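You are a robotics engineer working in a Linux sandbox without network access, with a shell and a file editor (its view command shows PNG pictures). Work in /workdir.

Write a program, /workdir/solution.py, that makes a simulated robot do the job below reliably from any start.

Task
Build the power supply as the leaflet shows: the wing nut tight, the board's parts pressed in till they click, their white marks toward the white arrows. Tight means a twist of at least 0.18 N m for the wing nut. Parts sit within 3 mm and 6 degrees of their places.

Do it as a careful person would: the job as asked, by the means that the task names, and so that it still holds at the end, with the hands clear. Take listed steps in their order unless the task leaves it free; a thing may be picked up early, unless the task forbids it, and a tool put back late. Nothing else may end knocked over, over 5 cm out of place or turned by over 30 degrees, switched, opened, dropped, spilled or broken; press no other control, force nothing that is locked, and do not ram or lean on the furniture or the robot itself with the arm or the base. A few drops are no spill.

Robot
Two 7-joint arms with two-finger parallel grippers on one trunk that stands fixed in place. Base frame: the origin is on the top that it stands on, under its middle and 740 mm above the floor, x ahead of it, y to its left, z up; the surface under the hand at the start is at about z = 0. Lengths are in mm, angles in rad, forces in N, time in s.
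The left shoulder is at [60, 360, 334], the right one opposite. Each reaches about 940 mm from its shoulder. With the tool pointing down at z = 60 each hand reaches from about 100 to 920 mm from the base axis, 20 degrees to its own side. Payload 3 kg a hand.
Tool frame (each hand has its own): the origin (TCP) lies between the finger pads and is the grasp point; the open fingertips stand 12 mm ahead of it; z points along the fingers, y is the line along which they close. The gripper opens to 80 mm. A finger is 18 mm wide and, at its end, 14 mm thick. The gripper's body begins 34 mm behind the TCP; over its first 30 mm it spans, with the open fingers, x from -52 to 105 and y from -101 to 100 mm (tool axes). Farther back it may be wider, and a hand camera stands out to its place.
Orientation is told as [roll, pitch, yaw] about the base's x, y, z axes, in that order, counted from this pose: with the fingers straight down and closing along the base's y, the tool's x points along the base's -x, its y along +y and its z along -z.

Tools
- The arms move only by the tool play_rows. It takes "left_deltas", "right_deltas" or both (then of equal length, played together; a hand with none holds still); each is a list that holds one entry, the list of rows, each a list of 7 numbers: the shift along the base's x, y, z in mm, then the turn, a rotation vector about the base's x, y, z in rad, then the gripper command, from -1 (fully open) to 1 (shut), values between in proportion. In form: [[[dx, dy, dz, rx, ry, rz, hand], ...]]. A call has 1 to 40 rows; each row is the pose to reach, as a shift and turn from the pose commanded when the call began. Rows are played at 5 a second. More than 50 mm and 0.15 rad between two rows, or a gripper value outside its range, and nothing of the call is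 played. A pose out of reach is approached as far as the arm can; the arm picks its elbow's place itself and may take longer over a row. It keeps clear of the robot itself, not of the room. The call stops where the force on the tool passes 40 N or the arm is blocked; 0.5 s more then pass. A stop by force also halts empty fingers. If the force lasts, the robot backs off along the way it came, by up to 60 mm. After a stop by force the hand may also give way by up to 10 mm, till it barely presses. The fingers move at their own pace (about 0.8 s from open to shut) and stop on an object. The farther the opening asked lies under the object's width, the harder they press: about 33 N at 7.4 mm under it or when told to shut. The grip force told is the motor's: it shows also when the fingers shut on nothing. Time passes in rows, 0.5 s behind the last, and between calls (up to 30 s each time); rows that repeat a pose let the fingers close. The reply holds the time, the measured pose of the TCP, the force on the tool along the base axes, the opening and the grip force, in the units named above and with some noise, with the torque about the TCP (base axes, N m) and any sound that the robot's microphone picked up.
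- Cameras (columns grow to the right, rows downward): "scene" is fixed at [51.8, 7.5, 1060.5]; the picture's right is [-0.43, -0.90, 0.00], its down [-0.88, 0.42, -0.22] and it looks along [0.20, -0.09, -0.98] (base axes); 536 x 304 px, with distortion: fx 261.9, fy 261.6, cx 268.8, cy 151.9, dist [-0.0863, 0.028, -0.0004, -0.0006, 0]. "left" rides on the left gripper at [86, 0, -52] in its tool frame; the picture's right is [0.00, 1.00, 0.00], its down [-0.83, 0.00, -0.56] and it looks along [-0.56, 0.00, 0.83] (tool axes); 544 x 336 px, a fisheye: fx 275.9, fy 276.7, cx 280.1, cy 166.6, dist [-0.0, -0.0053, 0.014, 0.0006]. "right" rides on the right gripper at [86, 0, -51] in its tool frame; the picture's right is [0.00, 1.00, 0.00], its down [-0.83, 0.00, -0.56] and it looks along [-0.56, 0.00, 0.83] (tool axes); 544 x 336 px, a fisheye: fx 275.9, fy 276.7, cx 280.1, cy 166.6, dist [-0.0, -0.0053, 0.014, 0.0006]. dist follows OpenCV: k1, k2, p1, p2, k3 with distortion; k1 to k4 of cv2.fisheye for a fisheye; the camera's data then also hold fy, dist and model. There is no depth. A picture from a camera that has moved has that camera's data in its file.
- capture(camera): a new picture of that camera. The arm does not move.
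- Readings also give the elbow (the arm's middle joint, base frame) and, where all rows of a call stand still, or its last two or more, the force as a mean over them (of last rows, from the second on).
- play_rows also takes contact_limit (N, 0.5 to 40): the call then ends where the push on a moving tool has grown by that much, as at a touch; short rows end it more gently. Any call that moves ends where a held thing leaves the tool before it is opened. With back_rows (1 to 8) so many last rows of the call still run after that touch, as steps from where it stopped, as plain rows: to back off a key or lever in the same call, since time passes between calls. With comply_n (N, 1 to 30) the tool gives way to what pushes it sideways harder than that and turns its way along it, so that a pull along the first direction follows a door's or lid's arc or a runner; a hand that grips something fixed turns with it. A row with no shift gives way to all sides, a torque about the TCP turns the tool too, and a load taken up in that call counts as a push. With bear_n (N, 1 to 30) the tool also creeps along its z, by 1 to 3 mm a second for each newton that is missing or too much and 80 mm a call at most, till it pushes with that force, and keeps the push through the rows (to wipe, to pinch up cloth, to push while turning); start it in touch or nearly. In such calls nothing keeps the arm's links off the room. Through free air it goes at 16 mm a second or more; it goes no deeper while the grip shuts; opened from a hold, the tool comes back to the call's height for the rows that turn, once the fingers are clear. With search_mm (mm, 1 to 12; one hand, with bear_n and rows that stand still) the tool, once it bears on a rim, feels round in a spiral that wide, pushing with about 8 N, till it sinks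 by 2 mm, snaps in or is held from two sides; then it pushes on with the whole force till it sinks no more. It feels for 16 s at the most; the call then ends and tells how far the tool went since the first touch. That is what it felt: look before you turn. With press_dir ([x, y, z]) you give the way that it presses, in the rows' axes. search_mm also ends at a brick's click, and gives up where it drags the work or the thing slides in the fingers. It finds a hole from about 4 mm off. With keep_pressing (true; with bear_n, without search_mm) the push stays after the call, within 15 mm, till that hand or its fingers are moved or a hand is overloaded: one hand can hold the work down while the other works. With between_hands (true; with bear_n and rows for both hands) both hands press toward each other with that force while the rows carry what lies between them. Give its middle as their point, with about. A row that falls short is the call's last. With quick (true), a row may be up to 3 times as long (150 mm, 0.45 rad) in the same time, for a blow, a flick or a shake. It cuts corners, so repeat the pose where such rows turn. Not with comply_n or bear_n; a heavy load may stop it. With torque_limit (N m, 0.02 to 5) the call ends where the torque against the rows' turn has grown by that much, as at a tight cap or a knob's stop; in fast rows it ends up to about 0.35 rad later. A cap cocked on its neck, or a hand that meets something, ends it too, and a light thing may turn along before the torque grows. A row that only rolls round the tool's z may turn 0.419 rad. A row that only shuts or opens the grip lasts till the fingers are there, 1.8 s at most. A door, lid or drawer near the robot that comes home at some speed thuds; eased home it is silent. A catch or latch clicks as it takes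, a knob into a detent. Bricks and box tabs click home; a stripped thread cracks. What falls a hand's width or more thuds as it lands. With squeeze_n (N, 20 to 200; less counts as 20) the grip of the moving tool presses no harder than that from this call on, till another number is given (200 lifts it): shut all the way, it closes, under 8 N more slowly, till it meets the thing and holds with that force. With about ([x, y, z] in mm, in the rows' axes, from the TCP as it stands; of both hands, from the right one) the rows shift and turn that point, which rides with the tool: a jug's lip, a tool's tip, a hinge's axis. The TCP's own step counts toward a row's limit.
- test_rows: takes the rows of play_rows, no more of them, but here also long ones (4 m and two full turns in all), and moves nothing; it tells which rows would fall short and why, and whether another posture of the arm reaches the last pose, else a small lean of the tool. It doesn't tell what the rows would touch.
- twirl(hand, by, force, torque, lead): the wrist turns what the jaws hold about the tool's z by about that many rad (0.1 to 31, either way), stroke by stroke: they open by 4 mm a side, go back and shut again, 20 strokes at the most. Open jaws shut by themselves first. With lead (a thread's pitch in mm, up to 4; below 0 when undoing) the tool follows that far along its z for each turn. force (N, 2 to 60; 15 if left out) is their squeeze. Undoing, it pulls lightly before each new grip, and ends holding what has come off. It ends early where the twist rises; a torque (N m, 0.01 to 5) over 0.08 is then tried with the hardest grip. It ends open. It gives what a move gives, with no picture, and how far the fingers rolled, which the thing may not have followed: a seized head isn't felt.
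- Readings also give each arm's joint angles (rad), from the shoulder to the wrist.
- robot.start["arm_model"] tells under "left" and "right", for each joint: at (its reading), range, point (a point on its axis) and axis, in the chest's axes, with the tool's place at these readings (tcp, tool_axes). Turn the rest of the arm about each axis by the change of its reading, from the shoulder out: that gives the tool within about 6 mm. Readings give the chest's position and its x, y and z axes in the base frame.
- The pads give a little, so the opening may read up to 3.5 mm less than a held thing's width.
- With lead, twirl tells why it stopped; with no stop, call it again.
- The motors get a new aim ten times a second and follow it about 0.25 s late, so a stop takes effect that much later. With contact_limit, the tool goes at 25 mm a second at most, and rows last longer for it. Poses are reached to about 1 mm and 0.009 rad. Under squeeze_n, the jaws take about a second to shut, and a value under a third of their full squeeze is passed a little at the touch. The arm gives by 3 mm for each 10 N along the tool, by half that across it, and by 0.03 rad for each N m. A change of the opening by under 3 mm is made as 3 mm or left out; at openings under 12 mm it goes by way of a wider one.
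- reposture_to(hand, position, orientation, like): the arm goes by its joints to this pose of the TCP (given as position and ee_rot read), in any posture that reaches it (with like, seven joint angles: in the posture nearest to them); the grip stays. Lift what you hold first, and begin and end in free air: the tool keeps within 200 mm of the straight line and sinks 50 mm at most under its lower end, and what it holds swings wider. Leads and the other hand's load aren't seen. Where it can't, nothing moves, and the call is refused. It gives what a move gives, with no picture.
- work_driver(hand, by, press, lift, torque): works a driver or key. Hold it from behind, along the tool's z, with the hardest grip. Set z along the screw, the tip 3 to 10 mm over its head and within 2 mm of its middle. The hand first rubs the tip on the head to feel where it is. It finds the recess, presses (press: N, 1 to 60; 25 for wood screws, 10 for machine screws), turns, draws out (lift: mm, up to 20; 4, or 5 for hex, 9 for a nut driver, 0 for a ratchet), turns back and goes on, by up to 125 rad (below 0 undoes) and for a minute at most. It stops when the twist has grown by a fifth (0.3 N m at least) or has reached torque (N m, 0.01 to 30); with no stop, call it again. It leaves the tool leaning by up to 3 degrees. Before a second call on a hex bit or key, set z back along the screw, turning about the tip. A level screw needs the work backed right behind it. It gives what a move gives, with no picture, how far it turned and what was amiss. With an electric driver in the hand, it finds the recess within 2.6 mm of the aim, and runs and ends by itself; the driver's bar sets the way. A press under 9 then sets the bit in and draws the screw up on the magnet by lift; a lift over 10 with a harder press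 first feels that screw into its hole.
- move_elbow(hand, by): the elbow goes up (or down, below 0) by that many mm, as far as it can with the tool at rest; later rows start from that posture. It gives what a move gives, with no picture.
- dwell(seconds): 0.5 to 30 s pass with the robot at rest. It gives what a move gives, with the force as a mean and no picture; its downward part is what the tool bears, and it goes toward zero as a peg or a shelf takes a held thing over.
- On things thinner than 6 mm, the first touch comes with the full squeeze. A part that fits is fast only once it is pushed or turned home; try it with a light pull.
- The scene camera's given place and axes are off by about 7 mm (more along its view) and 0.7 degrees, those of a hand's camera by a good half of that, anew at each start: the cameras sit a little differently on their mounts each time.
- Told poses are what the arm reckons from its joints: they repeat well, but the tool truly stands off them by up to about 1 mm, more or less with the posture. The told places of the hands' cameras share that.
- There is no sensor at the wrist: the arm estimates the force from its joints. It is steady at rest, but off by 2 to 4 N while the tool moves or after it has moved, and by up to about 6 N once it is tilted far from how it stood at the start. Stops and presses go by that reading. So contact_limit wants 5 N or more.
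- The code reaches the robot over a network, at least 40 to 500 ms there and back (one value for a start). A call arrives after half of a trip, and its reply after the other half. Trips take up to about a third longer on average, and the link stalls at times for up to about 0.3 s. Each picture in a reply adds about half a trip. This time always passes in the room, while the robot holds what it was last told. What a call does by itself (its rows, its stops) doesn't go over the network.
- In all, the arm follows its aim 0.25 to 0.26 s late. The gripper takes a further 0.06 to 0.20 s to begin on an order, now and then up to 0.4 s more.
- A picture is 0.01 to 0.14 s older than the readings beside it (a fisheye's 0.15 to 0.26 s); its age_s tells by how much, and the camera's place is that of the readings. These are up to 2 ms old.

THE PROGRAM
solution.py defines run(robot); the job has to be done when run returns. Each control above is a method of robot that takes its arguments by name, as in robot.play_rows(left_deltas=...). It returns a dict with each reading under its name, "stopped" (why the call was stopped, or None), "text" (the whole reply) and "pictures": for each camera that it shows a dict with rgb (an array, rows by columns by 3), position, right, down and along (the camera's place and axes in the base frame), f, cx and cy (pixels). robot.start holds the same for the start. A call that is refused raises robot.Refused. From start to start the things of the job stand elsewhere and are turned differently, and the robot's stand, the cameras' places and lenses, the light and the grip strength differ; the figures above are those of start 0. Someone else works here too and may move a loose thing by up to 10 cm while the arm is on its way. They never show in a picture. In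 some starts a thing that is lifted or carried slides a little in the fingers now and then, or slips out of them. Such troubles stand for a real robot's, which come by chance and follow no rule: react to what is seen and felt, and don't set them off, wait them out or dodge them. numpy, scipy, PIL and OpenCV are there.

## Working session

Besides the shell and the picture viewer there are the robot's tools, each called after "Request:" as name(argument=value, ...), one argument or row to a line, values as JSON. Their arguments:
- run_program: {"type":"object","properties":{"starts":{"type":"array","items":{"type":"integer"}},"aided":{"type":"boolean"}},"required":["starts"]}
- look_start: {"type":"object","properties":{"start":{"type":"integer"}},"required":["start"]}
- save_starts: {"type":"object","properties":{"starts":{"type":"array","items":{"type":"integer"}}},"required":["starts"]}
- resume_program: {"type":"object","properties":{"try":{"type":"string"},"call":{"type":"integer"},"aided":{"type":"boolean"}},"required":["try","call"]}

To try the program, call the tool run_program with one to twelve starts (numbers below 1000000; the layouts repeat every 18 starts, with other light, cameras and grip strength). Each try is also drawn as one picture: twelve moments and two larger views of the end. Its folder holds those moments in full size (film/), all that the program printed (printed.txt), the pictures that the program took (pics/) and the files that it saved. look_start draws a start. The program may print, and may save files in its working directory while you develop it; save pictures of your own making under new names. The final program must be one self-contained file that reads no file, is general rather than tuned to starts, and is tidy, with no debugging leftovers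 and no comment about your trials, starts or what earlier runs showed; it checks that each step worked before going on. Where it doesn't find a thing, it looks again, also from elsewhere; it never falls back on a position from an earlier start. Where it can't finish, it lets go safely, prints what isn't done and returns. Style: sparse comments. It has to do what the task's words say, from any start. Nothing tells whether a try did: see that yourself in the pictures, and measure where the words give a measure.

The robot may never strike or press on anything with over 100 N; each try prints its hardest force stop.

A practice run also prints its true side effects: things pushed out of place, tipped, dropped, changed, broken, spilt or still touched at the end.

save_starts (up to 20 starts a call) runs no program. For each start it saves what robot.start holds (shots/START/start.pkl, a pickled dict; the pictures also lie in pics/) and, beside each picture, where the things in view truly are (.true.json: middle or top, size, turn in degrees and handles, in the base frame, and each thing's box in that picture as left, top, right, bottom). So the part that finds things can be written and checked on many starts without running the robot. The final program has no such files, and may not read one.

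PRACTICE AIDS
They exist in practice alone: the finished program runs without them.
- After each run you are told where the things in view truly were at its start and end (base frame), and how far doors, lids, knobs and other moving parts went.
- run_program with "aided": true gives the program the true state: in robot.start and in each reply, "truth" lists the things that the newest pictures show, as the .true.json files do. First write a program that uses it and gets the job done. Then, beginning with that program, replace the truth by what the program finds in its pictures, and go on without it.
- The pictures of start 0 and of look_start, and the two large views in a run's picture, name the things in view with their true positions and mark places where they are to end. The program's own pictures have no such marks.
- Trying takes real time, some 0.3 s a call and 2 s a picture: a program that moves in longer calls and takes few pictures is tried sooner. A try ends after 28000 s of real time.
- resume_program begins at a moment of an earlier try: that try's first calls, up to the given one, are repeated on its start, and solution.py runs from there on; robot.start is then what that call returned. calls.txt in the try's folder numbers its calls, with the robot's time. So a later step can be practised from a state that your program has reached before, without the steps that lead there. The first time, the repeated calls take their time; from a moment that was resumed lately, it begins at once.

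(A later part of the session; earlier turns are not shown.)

Request:
run_program(
  starts=[18,20,21,22,23,24,25,28,29,30,31,33],
  aided=true,
)

```text
start 18: the program ran to its end; ended at 2031 s after 763 calls; force stops 0; side effects: none; picture: runs/030_start18/film.png
truly, at the start (base frame, mm): transformer seat middle [231.0, 24.0, 8.0], turned 139.0 degrees; toroid transformer middle [536.0, 197.0, 14.0], turned 49.0 degrees; clamp disc middle [346.0, 183.0, 8.0], turned -91.0 degrees; can capacitor middle [512.0, -295.0, 13.0], turned -115.0 degrees; can capacitor middle [538.0, -52.0, 13.0], turned 71.0 degrees; regulator card middle [417.0, -403.0, 35.0], turned -90.0 degrees; heat sink middle [320.0, -553.0, 11.0], turned -148.0 degrees; cartridge fuse middle [486.0, -549.0, 5.0], turned -155.0 degrees; plug-in relay middle [264.0, -340.0, 14.0], turned 25.0 degrees; pointer knob middle [462.0, -286.0, 10.0], turned -93.0 degrees; terminal plug middle [552.0, -516.0, 8.0], turned -17.0 degrees; power supply leaflet middle [671.0, -143.0, 133.0], turned -88.0 degrees; parts holder middle [420.0, -431.0, 11.0], turned -90.0 degrees; power supply chassis middle [385.0, -80.0, 30.0], turned -90.0 degrees
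truly, at the end (base frame, mm): transformer seat middle [386.0, 32.0, 16.0], turned 169.0 degrees; toroid transformer middle [387.0, 32.0, 26.0], turned -14.0 degrees; clamp disc middle [386.0, 32.0, 41.0], turned -122.0 degrees; wing nut middle [386.0, 32.0, 57.0], turned 105.0 degrees; can capacitor middle [421.0, -46.0, 40.0], turned -92.0 degrees; can capacitor middle [421.0, -98.0, 40.0], turned -90.0 degrees; regulator card middle [419.0, -150.0, 41.0], turned -89.0 degrees; heat sink middle [421.0, -204.0, 31.0], turned 90.0 degrees; cartridge fuse middle [349.0, -45.0, 30.0], turned -90.0 degrees; plug-in relay middle [349.0, -97.0, 36.0], turned -90.0 degrees; pointer knob middle [349.0, -149.0, 35.0], turned -88.0 degrees; terminal plug middle [349.0, -204.0, 31.0], turned -90.0 degrees
The power supply is built.
end 2660.1693212985992 311.882856036 2030.8

start 20: the program ran to its end; ended at 2287 s after 884 calls; force stops 0; side effects: none; picture: runs/030_start20/film.png
truly, at the start (base frame, mm): transformer seat middle [381.0, 259.0, 8.0], turned 14.0 degrees; toroid transformer middle [290.0, 140.0, 14.0], turned -106.0 degrees; clamp disc middle [497.0, 302.0, 8.0], turned 46.0 degrees; wing nut middle [133.0, -35.0, 7.0], turned 92.0 degrees; can capacitor middle [419.0, 48.0, 13.0], turned 49.0 degrees; can capacitor middle [104.0, -224.0, 13.0], turned -158.0 degrees; regulator card middle [261.0, -345.0, 35.0], turned -91.0 degrees; heat sink middle [132.0, -149.0, 11.0], turned 92.0 degrees; cartridge fuse middle [159.0, -464.0, 5.0], turned 117.0 degrees; plug-in relay middle [325.0, -534.0, 14.0], turned 88.0 degrees; pointer knob middle [502.0, -393.0, 10.0], turned -6.0 degrees; terminal plug middle [386.0, -259.0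, 8.0], turned -76.0 degrees; power supply leaflet middle [571.0, 5.0, 133.0], turned -89.0 degrees; power supply chassis middle [285.0, -80.0, 30.0], turned -90.0 degrees; parts holder middle [264.0, -373.0, 11.0], turned -91.0 degrees
truly, at the end (base frame, mm): transformer seat middle [286.0, 31.0, 16.0], turned -74.0 degrees; toroid transformer middle [286.0, 31.0, 26.0], turned -74.0 degrees; clamp disc middle [286.0, 31.0, 41.0], turned 75.0 degrees; wing nut middle [287.0, 31.0, 57.0], turned -103.0 degrees; can capacitor middle [323.0, -47.0, 40.0], turned -92.0 degrees; can capacitor middle [322.0, -99.0, 40.0], turned -90.0 degrees; regulator card middle [320.0, -151.0, 41.0], turned -90.0 degrees; heat sink middle [322.0, -205.0, 31.0], turned 90.0 degrees; cartridge fuse middle [251.0, -46.0, 30.0], turned 90.0 degrees; plug-in relay middle [250.0, -99.0, 36.0], turned -91.0 degrees; pointer knob middle [250.0, -151.0, 35.0], turned -89.0 degrees; terminal plug middle [250.0, -205.0, 31.0], turned -90.0 degrees
The power supply is built.
end 2775.772065639496 320.668235557 2287.0

start 21: the program ran to its end; ended at 2094 s after 839 calls; force stops 0; side effects: none; picture: runs/030_start21/film.png
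truly, at the start (base frame, mm): transformer seat middle [196.0, 264.0, 8.0], turned 125.0 degrees; toroid transformer middle [353.0, 283.0, 14.0], turned 166.0 degrees; clamp disc middle [564.0, 366.0, 8.0], turned 171.0 degrees; wing nut middle [308.0, 378.0, 7.0], turned -143.0 degrees; can capacitor middle [546.0, -396.0, 13.0], turned 60.0 degrees; can capacitor middle [175.0, -266.0, 13.0], turned 97.0 degrees; regulator card middle [317.0, -275.0, 35.0], turned -83.0 degrees; heat sink middle [447.0, -44.0, 11.0], turned 81.0 degrees; cartridge fuse middle [431.0, -164.0, 5.0], turned -176.0 degrees; plug-in relay middle [441.0, -286.0, 14.0], turned -178.0 degrees; pointer knob middle [533.0, -322.0, 10.0], turned 170.0 degrees; terminal plug middle [235.0, -24.0, 8.0], turned 67.0 degrees; power supply leaflet middle [590.0, -12.0, 133.0], turned -92.0 degrees; parts holder middle [323.0, -303.0, 11.0], turned -83.0 degrees; power supply chassis middle [335.0, 20.0, 30.0], turned -90.0 degrees
truly, at the end (base frame, mm): transformer seat middle [336.0, 133.0, 16.0], turned -55.0 degrees; toroid transformer middle [335.0, 133.0, 26.0], turned 48.0 degrees; clamp disc middle [335.0, 133.0, 41.0], turned 111.0 degrees; wing nut middle [335.0, 133.0, 57.0], turned 130.0 degrees; can capacitor middle [371.0, 3.0, 40.0], turned -91.0 degrees; can capacitor middle [371.0, 55.0, 40.0], turned -89.0 degrees; regulator card middle [368.0, -49.0, 41.0], turned -90.0 degrees; heat sink middle [371.0, -103.0, 31.0], turned 90.0 degrees; cartridge fuse middle [299.0, 55.0, 30.0], turned -90.0 degrees; plug-in relay middle [299.0, 4.0, 37.0], turned -90.0 degrees; pointer knob middle [299.0, -49.0, 35.0], turned -91.0 degrees; terminal plug middle [299.0, -104.0,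 31.0], turned -90.0 degrees
The power supply is built.
end 2664.03502202034 314.724141517 2093.8

start 22: the program ran to its end; ended at 1807 s after 763 calls; force stops 0; side effects: none; picture: runs/030_start22/film.png
truly, at the start (base frame, mm): transformer seat middle [400.0, 422.0, 8.0], turned -179.0 degrees; toroid transformer middle [259.0, 367.0, 14.0], turned -52.0 degrees; clamp disc middle [375.0, 259.0, 8.0], turned -73.0 degrees; wing nut middle [218.0, -11.0, 7.0], turned 73.0 degrees; can capacitor middle [526.0, -177.0, 13.0], turned 146.0 degrees; can capacitor middle [520.0, 8.0, 13.0], turned 159.0 degrees; regulator card middle [346.0, -266.0, 35.0], turned -83.0 degrees; heat sink middle [592.0, -216.0, 11.0], turned -62.0 degrees; cartridge fuse middle [540.0, -403.0, 5.0], turned 98.0 degrees; plug-in relay middle [504.0, -132.0, 14.0], turned 96.0 degrees; pointer knob middle [502.0, -314.0, 10.0], turned 92.0 degrees; terminal plug middle [259.0, -197.0, 8.0], turned 52.0 degrees; power supply leaflet middle [672.0, 55.0, 133.0], turned -90.0 degrees; parts holder middle [352.0, -293.0, 11.0], turned -83.0 degrees; power supply chassis middle [385.0, 20.0, 30.0], turned -90.0 degrees
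truly, at the end (base frame, mm): transformer seat middle [386.0, 131.0, 16.0], turned 62.0 degrees; toroid transformer middle [385.0, 131.0, 26.0], turned 67.0 degrees; clamp disc middle [386.0, 132.0, 41.0], turned -163.0 degrees; wing nut middle [386.0, 132.0, 57.0], turned -71.0 degrees; can capacitor middle [421.0, 2.0, 40.0], turned -89.0 degrees; regulator card middle [419.0, -50.0, 41.0], turned -90.0 degrees; heat sink middle [421.0, -104.0, 31.0], turned 90.0 degrees; cartridge fuse middle [349.0, 55.0, 30.0], turned 90.0 degrees; plug-in relay middle [349.0, 2.0, 36.0], turned -90.0 degrees; pointer knob middle [349.0, -50.0, 35.0], turned -90.0 degrees; terminal plug middle [349.0, -104.0, 31.0], turned -90.0 degrees
The power supply is built.
end 2566.6506078243256 303.234186532 1807.4

start 23: the program ran to its end; ended at 1614 s after 721 calls; force stops 2, the hardest at 40 N; side effects: none; picture: runs/030_start23/film.png
truly, at the start (base frame, mm): transformer seat middle [207.0, 229.0, 8.0], turned 120.0 degrees; toroid transformer middle [634.0, 255.0, 14.0], turned -22.0 degrees; clamp disc middle [421.0, 231.0, 8.0], turned 20.0 degrees; wing nut middle [348.0, 172.0, 7.0], turned 151.0 degrees; can capacitor middle [235.0, -334.0, 13.0], turned 40.0 degrees; can capacitor middle [545.0, -388.0, 13.0], turned 52.0 degrees; regulator card middle [357.0, -317.0, 35.0], turned -90.0 degrees; heat sink middle [467.0, -229.0, 11.0], turned 105.0 degrees; cartridge fuse middle [294.0, -508.0, 5.0], turned -121.0 degrees; plug-in relay middle [535.0, -451.0, 14.0], turned -32.0 degrees; pointer knob middle [293.0, -378.0, 10.0], turned 29.0 degrees; terminal plug middle [264.0, -240.0, 8.0], turned 166.0 degrees; power supply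 leaflet middle [662.0, -74.0, 133.0], turned -89.0 degrees; parts holder middle [360.0, -345.0, 11.0], turned -90.0 degrees; power supply chassis middle [385.0, -30.0, 30.0], turned -90.0 degrees
truly, at the end (base frame, mm): transformer seat middle [385.0, 86.0, 16.0], turned 1.0 degrees; toroid transformer middle [385.0, 85.0, 26.0], turned 97.0 degrees; clamp disc middle [384.0, 86.0, 41.0], turned -74.0 degrees; wing nut middle [384.0, 86.0, 57.0], turned 107.0 degrees; can capacitor middle [420.0, 8.0, 40.0], turned -91.0 degrees; can capacitor middle [419.0, -44.0, 40.0], turned -91.0 degrees; regulator card middle [416.0, -96.0, 41.0], turned -90.0 degrees; heat sink middle [418.0, -150.0, 31.0], turned 90.0 degrees; cartridge fuse middle [348.0, 9.0, 30.0], turned -90.0 degrees; plug-in relay middle [347.0, -43.0, 36.0], turned -91.0 degrees; pointer knob middle [347.0, -95.0, 35.0], turned -90.0 degrees; terminal plug middle [346.0, -150.0, 31.0], turned -90.0 degrees
The power supply is built.
end 2442.8207488059998 270.693131049 1614.3

start 24: the program ran to its end; ended at 1606 s after 681 calls; force stops 0; side effects: none; picture: runs/030_start24/film.png
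truly, at the start (base frame, mm): transformer seat middle [324.0, 280.0, 8.0], turned 96.0 degrees; toroid transformer middle [468.0, 117.0, 14.0], turned 2.0 degrees; clamp disc middle [281.0, 155.0, 8.0], turned 129.0 degrees; wing nut middle [505.0, 262.0, 7.0], turned -94.0 degrees; can capacitor middle [475.0, -100.0, 13.0], turned -162.0 degrees; can capacitor middle [436.0, -535.0, 13.0], turned -134.0 degrees; regulator card middle [291.0, -369.0, 35.0], turned -91.0 degrees; cartridge fuse middle [350.0, -468.0, 5.0], turned -77.0 degrees; plug-in relay middle [357.0, -592.0, 14.0], turned 65.0 degrees; pointer knob middle [488.0, -379.0, 10.0], turned -71.0 degrees; terminal plug middle [254.0, -530.0, 8.0], turned 105.0 degrees; power supply leaflet middle [617.0, -63.0, 133.0], turned -89.0 degrees; power supply chassis middle [335.0, -80.0, 30.0], turned -90.0 degrees; parts holder middle [294.0, -397.0, 11.0], turned -91.0 degrees
truly, at the end (base frame, mm): transformer seat middle [336.0, 32.0, 16.0], turned -25.0 degrees; toroid transformer middle [336.0, 32.0, 26.0], turned -28.0 degrees; clamp disc middle [335.0, 32.0, 41.0], turned 67.0 degrees; wing nut middle [335.0, 33.0, 57.0], turned 110.0 degrees; can capacitor middle [371.0, -97.0, 40.0], turned -91.0 degrees; can capacitor middle [371.0, -45.0, 40.0], turned -91.0 degrees; regulator card middle [369.0, -149.0, 41.0], turned -90.0 degrees; heat sink middle [371.0, -203.0, 31.0], turned 90.0 degrees; cartridge fuse middle [299.0, -45.0, 30.0], turned -90.0 degrees; plug-in relay middle [299.0, -97.0, 36.0], turned -90.0 degrees; pointer knob middle [299.0, -149.0, 35.0], turned -90.0 degrees; terminal plug middle [299.0, -204.0, 31.0], turned -90.0 degrees
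The power supply is built.
end 2316.827955722809 268.297887571 1605.7

start 25: the program ran to its end; ended at 1898 s after 772 calls; force stops 0; side effects: none; picture: runs/030_start25/film.png
truly, at the start (base frame, mm): transformer seat middle [318.0, 323.0, 8.0], turned -49.0 degrees; toroid transformer middle [511.0, 280.0, 14.0], turned 80.0 degrees; clamp disc middle [520.0, 19.0, 8.0], turned -156.0 degrees; wing nut middle [406.0, 229.0, 7.0], turned 41.0 degrees; can capacitor middle [520.0, -375.0, 13.0], turned 55.0 degrees; can capacitor middle [211.0, 0.0, 13.0], turned -83.0 degrees; regulator card middle [422.0, -278.0, 35.0], turned -93.0 degrees; heat sink middle [535.0, -186.0, 11.0], turned 18.0 degrees; cartridge fuse middle [292.0, -335.0, 5.0], turned 38.0 degrees; plug-in relay middle [464.0, -274.0, 18.0], turned -7.0 degrees; pointer knob middle [621.0, -328.0, 10.0], turned -149.0 degrees; terminal plug middle [291.0, -387.0, 8.0], turned 120.0 degrees; power supply leaflet middle [674.0, 0.0, 133.0], turned -90.0 degrees; parts holder middle [423.0, -306.0, 11.0], turned -93.0 degrees; power supply chassis middle [385.0, 20.0, 30.0], turned -90.0 degrees
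truly, at the end (base frame, mm): transformer seat middle [386.0, 132.0, 16.0], turned -169.0 degrees; toroid transformer middle [386.0, 131.0, 26.0], turned -11.0 degrees; clamp disc middle [386.0, 132.0, 41.0], turned 179.0 degrees; wing nut middle [385.0, 132.0, 57.0], turned -110.0 degrees; can capacitor middle [421.0, 2.0, 40.0], turned -87.0 degrees; can capacitor middle [421.0, 54.0, 40.0], turned -88.0 degrees; regulator card middle [419.0, -50.0, 41.0], turned -90.0 degrees; heat sink middle [421.0, -104.0, 31.0], turned -90.0 degrees; cartridge fuse middle [349.0, 54.0, 30.0], turned -90.0 degrees; plug-in relay middle [349.0, 2.0, 36.0], turned -90.0 degrees; pointer knob middle [349.0, -50.0, 35.0], turned -89.0 degrees; terminal plug middle [349.0, -104.0, 31.0], turned -90.0 degrees
The power supply is built.
end 2681.035519838333 337.807061694 1897.7

start 28: the program did not end by itself; ended at 517 s after 257 calls; force stops 0; side effects: none; picture: runs/030_start28/film.png
truly, at the start (base frame, mm): transformer seat middle [289.0, 243.0, 8.0], turned 62.0 degrees; toroid transformer middle [307.0, 341.0, 14.0], turned -161.0 degrees; clamp disc middle [457.0, 49.0, 8.0], turned 3.0 degrees; wing nut middle [610.0, 217.0, 7.0], turned 166.0 degrees; can capacitor middle [147.0, -120.0, 13.0], turned 42.0 degrees; can capacitor middle [434.0, -301.0, 13.0], turned -147.0 degrees; regulator card middle [247.0, -361.0, 35.0], turned -60.0 degrees; heat sink middle [406.0, -243.0, 11.0], turned -11.0 degrees; cartridge fuse middle [504.0, -272.0, 5.0], turned 175.0 degrees; plug-in relay middle [242.0, -232.0, 14.0], turned 61.0 degrees; pointer knob middle [448.0, -169.0, 10.0], turned -166.0 degrees; terminal plug middle [452.0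, -506.0, 8.0], turned -44.0 degrees; power supply leaflet middle [617.0, -35.0, 133.0], turned -90.0 degrees; parts holder middle [264.0, -384.0, 11.0], turned -60.0 degrees; power supply chassis middle [335.0, -30.0, 30.0], turned -90.0 degrees
truly, at the end (base frame, mm): transformer seat middle [335.0, 81.0, 16.0], turned -56.0 degrees; toroid transformer middle [336.0, 81.0, 26.0], turned 78.0 degrees; clamp disc middle [335.0, 81.0, 42.0], turned -25.0 degrees; wing nut middle [610.0, 217.0, 7.0], turned 166.0 degrees; can capacitor middle [147.0, -120.0, 13.0], turned 42.0 degrees; can capacitor middle [434.0, -301.0, 13.0], turned -147.0 degrees; regulator card middle [247.0, -361.0, 35.0], turned -60.0 degrees; heat sink middle [406.0, -243.0, 11.0], turned -11.0 degrees; cartridge fuse middle [504.0, -272.0, 5.0], turned 175.0 degrees; plug-in relay middle [242.0, -232.0, 14.0], turned 61.0 degrees; pointer knob middle [448.0, -169.0, 10.0], turned -166.0 degrees; terminal plug middle [452.0, -506.0, 8.0], turned -44.0 degrees; parts holder middle [264.0, -384.0, 11.0], turned -60.0 degrees; power supply leaflet middle [617.0, -35.0, 133.0], turned -90.0 degrees

start 29: the simulator could not run this start; take another

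start 30: the program ran to its end; ended at 2307 s after 972 calls; force stops 0; side effects: none; picture: runs/030_start30/film.png
truly, at the start (base frame, mm): transformer seat middle [470.0, 257.0, 8.0], turned 76.0 degrees; clamp disc middle [305.0, 338.0, 8.0], turned 49.0 degrees; wing nut middle [305.0, 224.0, 7.0], turned -91.0 degrees; can capacitor middle [405.0, -196.0, 13.0], turned 121.0 degrees; can capacitor middle [403.0, -269.0, 13.0], turned 99.0 degrees; regulator card middle [307.0, -267.0, 35.0], turned -90.0 degrees; cartridge fuse middle [251.0, -306.0, 5.0], turned -82.0 degrees; plug-in relay middle [448.0, 80.0, 14.0], turned 104.0 degrees; pointer knob middle [417.0, -381.0, 10.0], turned 138.0 degrees; terminal plug middle [446.0, -35.0, 8.0], turned 164.0 degrees; power supply leaflet middle [617.0, -26.0, 133.0], turned -92.0 degrees; power supply chassis middle [335.0, 20.0, 30.0], turned -90.0 degrees; parts holder middle [310.0, -295.0, 11.0], turned -90.0 degrees
truly, at the end (base frame, mm): transformer seat middle [335.0, 130.0, 16.0], turned 74.0 degrees; toroid transformer middle [335.0, 130.0, 26.0], turned -83.0 degrees; clamp disc middle [335.0, 129.0, 41.0], turned -101.0 degrees; wing nut middle [334.0, 129.0, 57.0], turned 48.0 degrees; can capacitor middle [371.0, 0.0, 40.0], turned -90.0 degrees; can capacitor middle [371.0, 52.0, 40.0], turned -82.0 degrees; regulator card middle [369.0, -52.0, 41.0], turned -89.0 degrees; heat sink middle [371.0, -106.0, 31.0], turned -90.0 degrees; cartridge fuse middle [299.0, 51.0, 30.0], turned 90.0 degrees; plug-in relay middle [299.0, -1.0, 36.0], turned -90.0 degrees; pointer knob middle [299.0, -53.0, 35.0], turned -90.0 degrees; terminal plug middle [299.0, -107.0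, 31.0], turned -90.0 degrees
The power supply is built.
end 2899.9770653247833 402.374682661 2306.8

start 31: the simulator could not run this start; take another

start 33: the program ran to its end; ended at 2109 s after 822 calls; force stops 1, the hardest at 40 N; side effects: none; picture: runs/030_start33/film.png
truly, at the start (base frame, mm): transformer seat middle [295.0, 305.0, 8.0], turned 165.0 degrees; toroid transformer middle [413.0, 280.0, 14.0], turned -100.0 degrees; clamp disc middle [303.0, 452.0, 8.0], turned -46.0 degrees; wing nut middle [429.0, 376.0, 7.0], turned 95.0 degrees; can capacitor middle [544.0, -381.0, 13.0], turned -24.0 degrees; can capacitor middle [184.0, -280.0, 13.0], turned -9.0 degrees; regulator card middle [385.0, -315.0, 35.0], turned -88.0 degrees; heat sink middle [284.0, -277.0, 11.0], turned 175.0 degrees; cartridge fuse middle [514.0, -293.0, 5.0], turned -86.0 degrees; plug-in relay middle [263.0, -97.0, 14.0], turned 102.0 degrees; pointer knob middle [559.0, -205.0, 10.0], turned -125.0 degrees; terminal plug middle [349.0, -438.0, 9.0], turned 63.0 degrees; power supply chassis middle [385.0, 20.0, 30.0], turned -90.0 degrees; power supply leaflet middle [628.0, 118.0, 133.0], turned -92.0 degrees; parts holder middle [389.0, -343.0, 11.0], turned -88.0 degrees
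truly, at the end (base frame, mm): transformer seat middle [384.0, 133.0, 16.0], turned 46.0 degrees; toroid transformer middle [384.0, 133.0, 26.0], turned -101.0 degrees; clamp disc middle [383.0, 134.0, 41.0], turned 166.0 degrees; wing nut middle [384.0, 133.0, 57.0], turned 141.0 degrees; can capacitor middle [420.0, 55.0, 40.0], turned -90.0 degrees; can capacitor middle [420.0, 3.0, 40.0], turned -90.0 degrees; regulator card middle [418.0, -48.0, 41.0], turned -89.0 degrees; heat sink middle [421.0, -103.0, 31.0], turned -90.0 degrees; cartridge fuse middle [348.0, 55.0, 30.0], turned 90.0 degrees; plug-in relay middle [348.0, 3.0, 36.0], turned -90.0 degrees; pointer knob middle [349.0, -49.0, 35.0], turned -88.0 degrees; terminal plug middle [349.0, -103.0, 31.0], turned -89.0 degrees
The power supply is built.
end 2693.8558492660522 325.288512611 2108.7
```

```bash
cd /workdir; free -m; nproc; ls runs/030_start28 runs/030_start29 2>&1; cat runs/030_start28/printed.txt; tail -5 runs/030_start28/dbg.txt | cut -c1-250; tail -4 runs/030_start28/calls.txt | cut -c1-250; cat ana.py
```

```text
               total        used        free      shared  buff/cache   available
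Mem:            3984         370        3132          13         720        3614
Swap:              0           0           0
2
runs/030_start28:
calls.txt
dbg.txt
film
film.png
pics
printed.txt
solution.py

runs/030_start29:
dbg.txt
pics
printed.txt
solution.py
  . locate [(0.14, 0.49, 111), (0.18, 0.47, 102), (0.12, 0.37, 64), (0.18, 0.41, 109), (0.24, 0.47, 68), (0.17, 0.51, 127), (0.28, 0.57, 79), (0.25, 0.52, 112), (0.2, 0.44, 96)]
  . locate [(0.04, 0.53, 65), (0.15, 0.38, 89), (0.13, 0.45, 9), (0.03, 0.4, 170), (0.23, 0.53, 24), (0.23, 0.47, 72), (0.07, 0.38, 21), (0.03, 0.44, 51), (0.2, 0.43, 48)]
  . inspect nut 2 0.57 -0.32 [300.5   20.92  27.38] 79.25 (array([-309.5 , -196.08,   20.38]), 166.0, 90)
  . reposture off right None (1.3031325499636233, 0.13367334376249573) [-0.23 -0.    0.23  0.   -0.   -0.   -0.  ] [-0.46  0.02  0.19  1.94 -0.07  1.47 -0.04]
  . board 52596.28
253 514.2 s reposture_to
254 514.4 s capture
255 516.5 s reposture_to
256 516.6 s capture
import sys,glob,re
for d in sorted(glob.glob(f'runs/{sys.argv[1]}*')):
    out=[]
    for l in open(d+'/dbg.txt'):
        w=l.split()[1:]
        if not w: continue
        if w[0]=='==': out.append(f'\n  {w[1][:4]}@{w[2]}:')
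        elif w[0]=='plan': out.append(w[1][5:8]+w[2][0].upper())
        elif w[0]=='TROUBLE': out.append('['+' '.join(w[1:])[-16:]+']')
        elif w[0] in('SLIPPED','FAILED','refused','lay','examine','forgotten'): out.append({'examine':'ex','refused':'ref'}.get(w[0],w[0]))
        elif w[0]=='no': out.append('noroute')
        elif w[0]=='HEARD' and 'thud' in l: out.append('THUD')
    t=' '.join(out)
    t=re.sub(r'((?: \S+| \[[^]]*\]){1,5}?)\1{2,}',lambda m:f' ({m.group(1)} )x{len(m.group(0))//len(m.group(1))}',t)
    print(d,''.join('\n'+x[:int(sys.argv[2]) if len(sys.argv)>2 else 300] for x in t.split('\n') if '[' in x or 'ref' in x or 'noroute' in x))
```

```bash
cd /workdir && for s in 18 20 21 22 23 24 25 30 33; do echo "#### $s"; grep -E "^  \. (==|TROUBLE|SLIPPED|stopped|astray|drag|fast|no route|forgotten)|leant|HEARD.*(thud|crack)" runs/030_start$s/dbg.txt | awk '/==/{p=$3; next} {print p": "substr($0,5,150)}'; done
```

```text
#### 18
capacitor: SLIPPED ['stopped in row 4 (right hand): the held thing left the tool; the commanded pose is now the measured one'] [ 513.3 -296.7   98.4]
capacitor: TROUBLE it slipped out of the jaws
capacitor: astray None 8.5 0.0 [ 0.73  0.37 -0.01  2.45 -0.05  0.33  1.56]
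capacitor: astray None 8.44 0.0 [0.62 0.33 0.01 2.56 0.01 0.26 0.81]
card: astray None 7.85 0.17 [ 1.88  0.74 -1.15  2.53  1.25  0.71 -1.9 ]
sink: astray None 8.3 0.0 [ 0.9   0.78  0.1   1.71 -0.11  0.65 -0.52]
fuse: astray None 8.56 0.11 [ 0.49  0.35  0.25  2.6  -0.4   0.21 -0.45]
relay: astray None 8.41 0.13 [ 0.92  0.48  0.07  2.26 -0.17  0.37 -2.  ]
knob: astray None 8.74 0.06 [-0.96  1.    1.23  2.68 -1.59  0.9   0.58]
plug: astray None 8.01 0.11 [ 0.5   0.83  0.63  1.83 -0.71  0.72 -3.19]
#### 20
capacitor: astray None 8.89 0.16 [ 0.67  0.27  0.16  2.67 -0.23  0.22  1.55]
capacitor: TROUBLE it has slid in the jaws
capacitor: astray None 9.05 0.11 [-0.76  0.94  1.27  2.63 -1.42  0.92 -2.49]
card: astray None 8.14 0.32 [ 0.7   0.58  0.37  2.09 -0.37  0.53 -1.81]
sink: astray None 8.73 0.13 [ 0.59  0.79  0.56  1.87 -0.64  0.69 -3.17]
sink: astray None 7.87 0.16 [ 0.59  0.79  0.57  1.86 -0.65  0.69 -3.17]
sink: TROUBLE it is the wrong end up
sink: astray None 8.38 0.0 [ 1.31  0.7  -0.17  1.91  0.21  0.56 -0.58]
sink: astray None 8.35 0.0 [ 1.31  0.7  -0.17  1.91  0.21  0.56 -0.58]
sink: TROUBLE it is the wrong end up
sink: astray None 9.13 0.0 [ 0.87  0.45 -0.52  2.51 -2.36 -0.32 -1.93]
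fuse: astray None 8.15 0.11 [-0.43  0.81  1.14  2.65 -1.48  0.71  0.43]
relay: astray None 7.99 0.11 [ 0.94  0.41  0.2   2.38 -0.22  0.36  1.32]
knob: astray None 8.11 0.24 [ 0.36  0.41  0.69  2.63  2.19 -0.33 -2.25]
plug: astray None 8.04 0.06 [ 0.83  0.66  0.4   2.02 -0.51  0.53 -3.13]
#### 21
disc: TROUBLE it did not go home
capacitor: astray None 12.91 0.15 [ 2.35  0.54 -0.91  2.33 -2.1   0.07 -3.36]
capacitor: astray None 8.08 0.0 [ 0.81  0.47  0.1   2.3  -0.1   0.38  0.48]
capacitor: astray None 8.71 0.13 [ 0.63  0.37  0.19  2.47 -0.25  0.31  0.5 ]
card: astray None 7.98 0.57 [0.22 0.41 0.47 2.4  0.07 0.66 0.63]
sink: TROUBLE it has gone
sink: TROUBLE it has gone
sink: TROUBLE it has gone
sink: TROUBLE it has gone
sink: TROUBLE it has gone
sink: astray None 8.41 0.11 [ 0.36  0.3   0.24  2.68 -0.37  0.18 -0.6 ]
fuse: astray None 8.88 0.24 [ 0.76  0.43  0.23  2.43 -0.35  0.3  -0.26]
relay: astray None 8.24 0.23 [ 0.61  0.29  0.28  2.65 -0.32  0.15 -0.38]
knob: astray None 8.68 0.19 [-0.38  0.65  1.05  2.6  -1.3   0.58  1.27]
plug: astray None 8.28 0.06 [ 0.47  0.56  0.56  2.26 -0.72  0.47 -3.1 ]
#### 22
capacitor: TROUBLE it has slid in the jaws
capacitor: TROUBLE it has slid in the jaws
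capacitor: astray None 7.88 0.0 [-0.2   0.89  1.03  2.13 -1.13  0.8  -3.13]
capacitor: astray None 8.41 0.0 [ 0.49  0.44  0.26  2.33 -0.3   0.38  0.09]
card: astray None 8.22 0.31 [ 0.51  0.44  0.14  2.26  0.23  0.74 -2.68]
sink: astray None 8.32 0.0 [ 0.73  0.61  0.17  2.06 -0.18  0.48 -0.55]
sink: astray None 8.38 0.0 [ 0.73  0.61  0.17  2.06 -0.19  0.48 -0.54]
sink: TROUBLE it is the wrong end up
sink: astray None 8.62 0.0 [ 0.39  0.33  0.18  2.57 -0.2   0.25 -0.82]
fuse: astray None 8.52 0.11 [ 0.74  0.47  0.19  2.34 -0.27  0.35 -0.41]
relay: astray None 7.84 0.0 [ 0.72  0.35  0.14  2.5  -0.21  0.31  1.05]
knob: astray None 8.45 0.21 [ 1.34  0.37 -0.4   2.59  0.58  0.26  1.43]
plug: astray None 8.46 0.08 [ 0.31  0.67  0.66  2.15 -0.82  0.58 -3.13]
#### 23
capacitor: astray None 8.62 0.13 [ 0.74  0.43  0.04  2.33 -0.02  0.39  1.44]
capacitor: astray None 8.35 0.0 [ 0.73  0.48  0.11  2.22 -0.13  0.43  0.39]
card: astray None 8.37 0.5 [0.14 0.42 0.4  2.35 0.02 0.7  0.53]
sink: astray None 8.92 0.13 [ 0.8   0.68  0.16  1.9  -0.18  0.58 -0.52]
sink: astray None 8.86 0.11 [ 0.8   0.68  0.16  1.9  -0.18  0.58 -0.52]
sink: TROUBLE it is the wrong end up
sink: astray None 8.5 0.11 [ 0.38  0.29  0.12  2.65 -0.12  0.18 -0.95]
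fuse: stopped ['stops so far: 1, the hardest at 40 N', 'stopped in row 7 (right hand): the force on the tool passed its limit at 40 N (the readings are from
fuse: astray None 8.09 0.11 [ 0.52  0.43  0.31  2.46 -0.45  0.28 -0.33]
knob: astray None 7.98 0.17 [ 1.1   0.29 -0.26  2.71  0.33  0.15  1.56]
plug: astray None 8.16 0.16 [ 1.03  0.59  0.02  2.06 -0.05  0.49  1.1 ]
#### 24
capacitor: astray None 8.38 0.0 [ 0.79  0.45  0.11  2.32 -0.07  0.39  0.94]
capacitor: TROUBLE it has slid in the jaws
capacitor: astray None 8.35 0.0 [ 0.7   0.51  0.25  2.19 -0.26  0.46 -0.39]
card: astray None 8.03 0.16 [ 0.39  0.2   0.15  2.79 -0.23  0.13  0.76]
sink: astray None 8.29 0.13 [ 0.45  0.87  0.67  1.78 -0.76  0.75 -3.19]
fuse: astray None 8.02 0.16 [-0.33  0.67  1.02  2.57 -1.29  0.59 -2.9 ]
relay: astray None 8.65 0.14 [ 0.96  0.44  0.12  2.31 -0.17  0.41  1.22]
knob: astray None 8.35 0.11 [ 2.07  0.57 -1.13  2.74  1.26  0.7  -0.24]
plug: astray None 8.28 0.11 [ 0.66  0.73  0.51  1.94 -0.61  0.6  -3.15]
#### 25
capacitor: TROUBLE it is not where it was
capacitor: astray None 8.83 0.0 [ 0.71  0.36 -0.01  2.48 -0.1   0.29  1.43]
capacitor: astray None 8.92 0.0 [ 1.08  0.45 -0.26  2.34  0.29  0.39  1.64]
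card: astray None 8.08 0.11 [ 0.5   0.36  0.18  2.46 -0.22  0.34 -0.69]
sink: astray None 8.38 0.0 [ 0.9   0.61  0.01  2.05 -0.02  0.48 -0.64]
sink: astray None 8.51 0.0 [ 0.9   0.61  0.01  2.05 -0.03  0.48 -0.64]
sink: TROUBLE it is the wrong end up
sink: astray None 8.8 0.11 [ 0.39  0.32  0.18  2.57 -0.17  0.26 -0.84]
fuse: astray None 8.54 0.11 [ 0.72  0.47  0.2   2.35 -0.28  0.34 -0.41]
relay: astray None 7.65 0.11 [-0.18  0.63  0.94  2.42 -1.06  0.58 -3.08]
knob: astray None 8.56 0.0 [ 0.6   0.34  0.16  2.61 -0.27  0.2   1.01]
plug: astray None 8.31 0.16 [ 1.04  0.51 -0.03  2.21  0.01  0.42  1.02]
#### 30
seat: TROUBLE it has gone
seat: TROUBLE it is not where it was
capacitor: SLIPPED ['stopped in row 3 (right hand): the held thing left the tool; the commanded pose is now the measured one'] [ 409.6 -308.9   90.9]
capacitor: TROUBLE it slipped out of the jaws
capacitor: TROUBLE it has slid in the jaws
capacitor: TROUBLE it has slid in the jaws
capacitor: astray None 8.86 0.11 [-0.62  1.01  1.23  2.44 -1.39  0.97 -3.13]
capacitor: astray None 8.41 0.11 [ 0.72  0.36  0.11  2.48 -0.17  0.29  0.41]
card: astray None 8.7 0.47 [ 1.02  0.37 -0.27  2.39  0.51  0.72  0.3 ]
sink: astray None 8.17 0.0 [ 0.2   0.74  0.74  2.1  -0.87  0.62 -3.16]
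sink: astray None 9.05 0.11 [ 0.2   0.74  0.74  2.1  -0.87  0.62 -3.16]
sink: TROUBLE it is the wrong end up
sink: astray None 8.2 0.11 [ 0.34  0.28  0.26  2.69 -0.38  0.18 -0.62]
fuse: astray None 8.12 0.23 [ 0.29  0.54  0.64  2.39 -0.82  0.43 -3.08]
relay: HEARD ['heard: thud', 'stopped (right hand): the held thing left the tool; the commanded pose is now the measured one']
relay: SLIPPED ['heard: thud', 'stopped (right hand): the held thing left the tool; the commanded pose is now the measured one'] [213.3   8.7 131.5]
relay: TROUBLE it slipped out of the jaws
relay: astray None 8.19 0.16 [-0.26  0.72  1.09  2.48 -1.2   0.72 -2.9 ]
knob: astray None 8.26 0.13 [ 0.65  0.29  0.18  2.7  -0.41  0.16  1.23]
plug: TROUBLE it has slid in the jaws
plug: astray None 8.19 0.21 [ 0.43  0.58  0.61  2.24 -0.73  0.52 -3.09]
#### 33
capacitor: astray None 8.95 0.14 [ 0.56  0.36  0.12  2.48 -0.18  0.29  0.3 ]
capacitor: TROUBLE it has slid in the jaws
capacitor: astray None 8.98 0.13 [ 0.64  0.42  0.12  2.35 -0.13  0.38  0.3 ]
card: astray None 8.52 0.35 [0.56 0.44 0.1  2.26 0.24 0.74 0.44]
sink: astray None 8.26 0.0 [ 0.9   0.59  0.01  2.06 -0.01  0.48 -0.66]
sink: astray None 8.29 0.0 [ 0.9   0.59  0.01  2.06 -0.01  0.48 -0.65]
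sink: TROUBLE it is the wrong end up
sink: astray None 8.47 0.11 [ 0.46  0.33  0.13  2.56 -0.18  0.27 -0.83]
fuse: HEARD ['heard: thud', 'stopped (right hand): the held thing left the tool; the commanded pose is now the measured one']
fuse: SLIPPED ['heard: thud', 'stopped (right hand): the held thing left the tool; the commanded pose is now the measured one'] [407.9   8.9 160.8]
fuse: TROUBLE it slipped out of the jaws
fuse: drag right [ 6.43 49.58  0.  ] 0.0 180.0
fuse: drag right [ 6.09 49.63  0.  ] 0.0 180.0
fuse: astray None 8.06 0.11 [ 0.1   0.67  0.77  2.28 -0.96  0.55 -3.09]
relay: astray None 7.8 0.17 [ 0.67  0.35  0.17  2.51 -0.32  0.28  1.15]
knob: astray None 8.38 0.13 [ 0.62  0.32  0.15  2.62 -0.27  0.2  -0.02]
plug: astray None 8.28 0.11 [ 1.01  0.5   0.01  2.22 -0.02  0.42  1.05]
```

```bash
cd /workdir && ls && wc -l src/*.py
```

```text
ana.py
ba.py
cam0.py
chk.py
dbg.txt
dev.py
devlib.py
exp.py
exp2.py
exp3.py
expbase.py
fb2.py
fin.py
fitboard.py
fitparts.py
kin0.py
kin1.py
mk.sh
mont.py
old
parts0.py
pics
rs.sh
runs
shots
show.py
solution.py
src
start0
tmp
    83 src/10_base.py
    22 src/15_debug.py
   113 src/20_shape.py
    72 src/25_models.py
   148 src/27_parts.py
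   187 src/30_view.py
   106 src/32_search.py
    42 src/34_calib.py
   159 src/36_locate.py
   195 src/38_survey.py
   104 src/45_grasp.py
   127 src/50_arm.py
   257 src/55_motion.py
   193 src/60_bench.py
   257 src/70_looking.py
   280 src/75_handling.py
   225 src/80_fitting.py
     4 src/85_run.py
  2574 total
```

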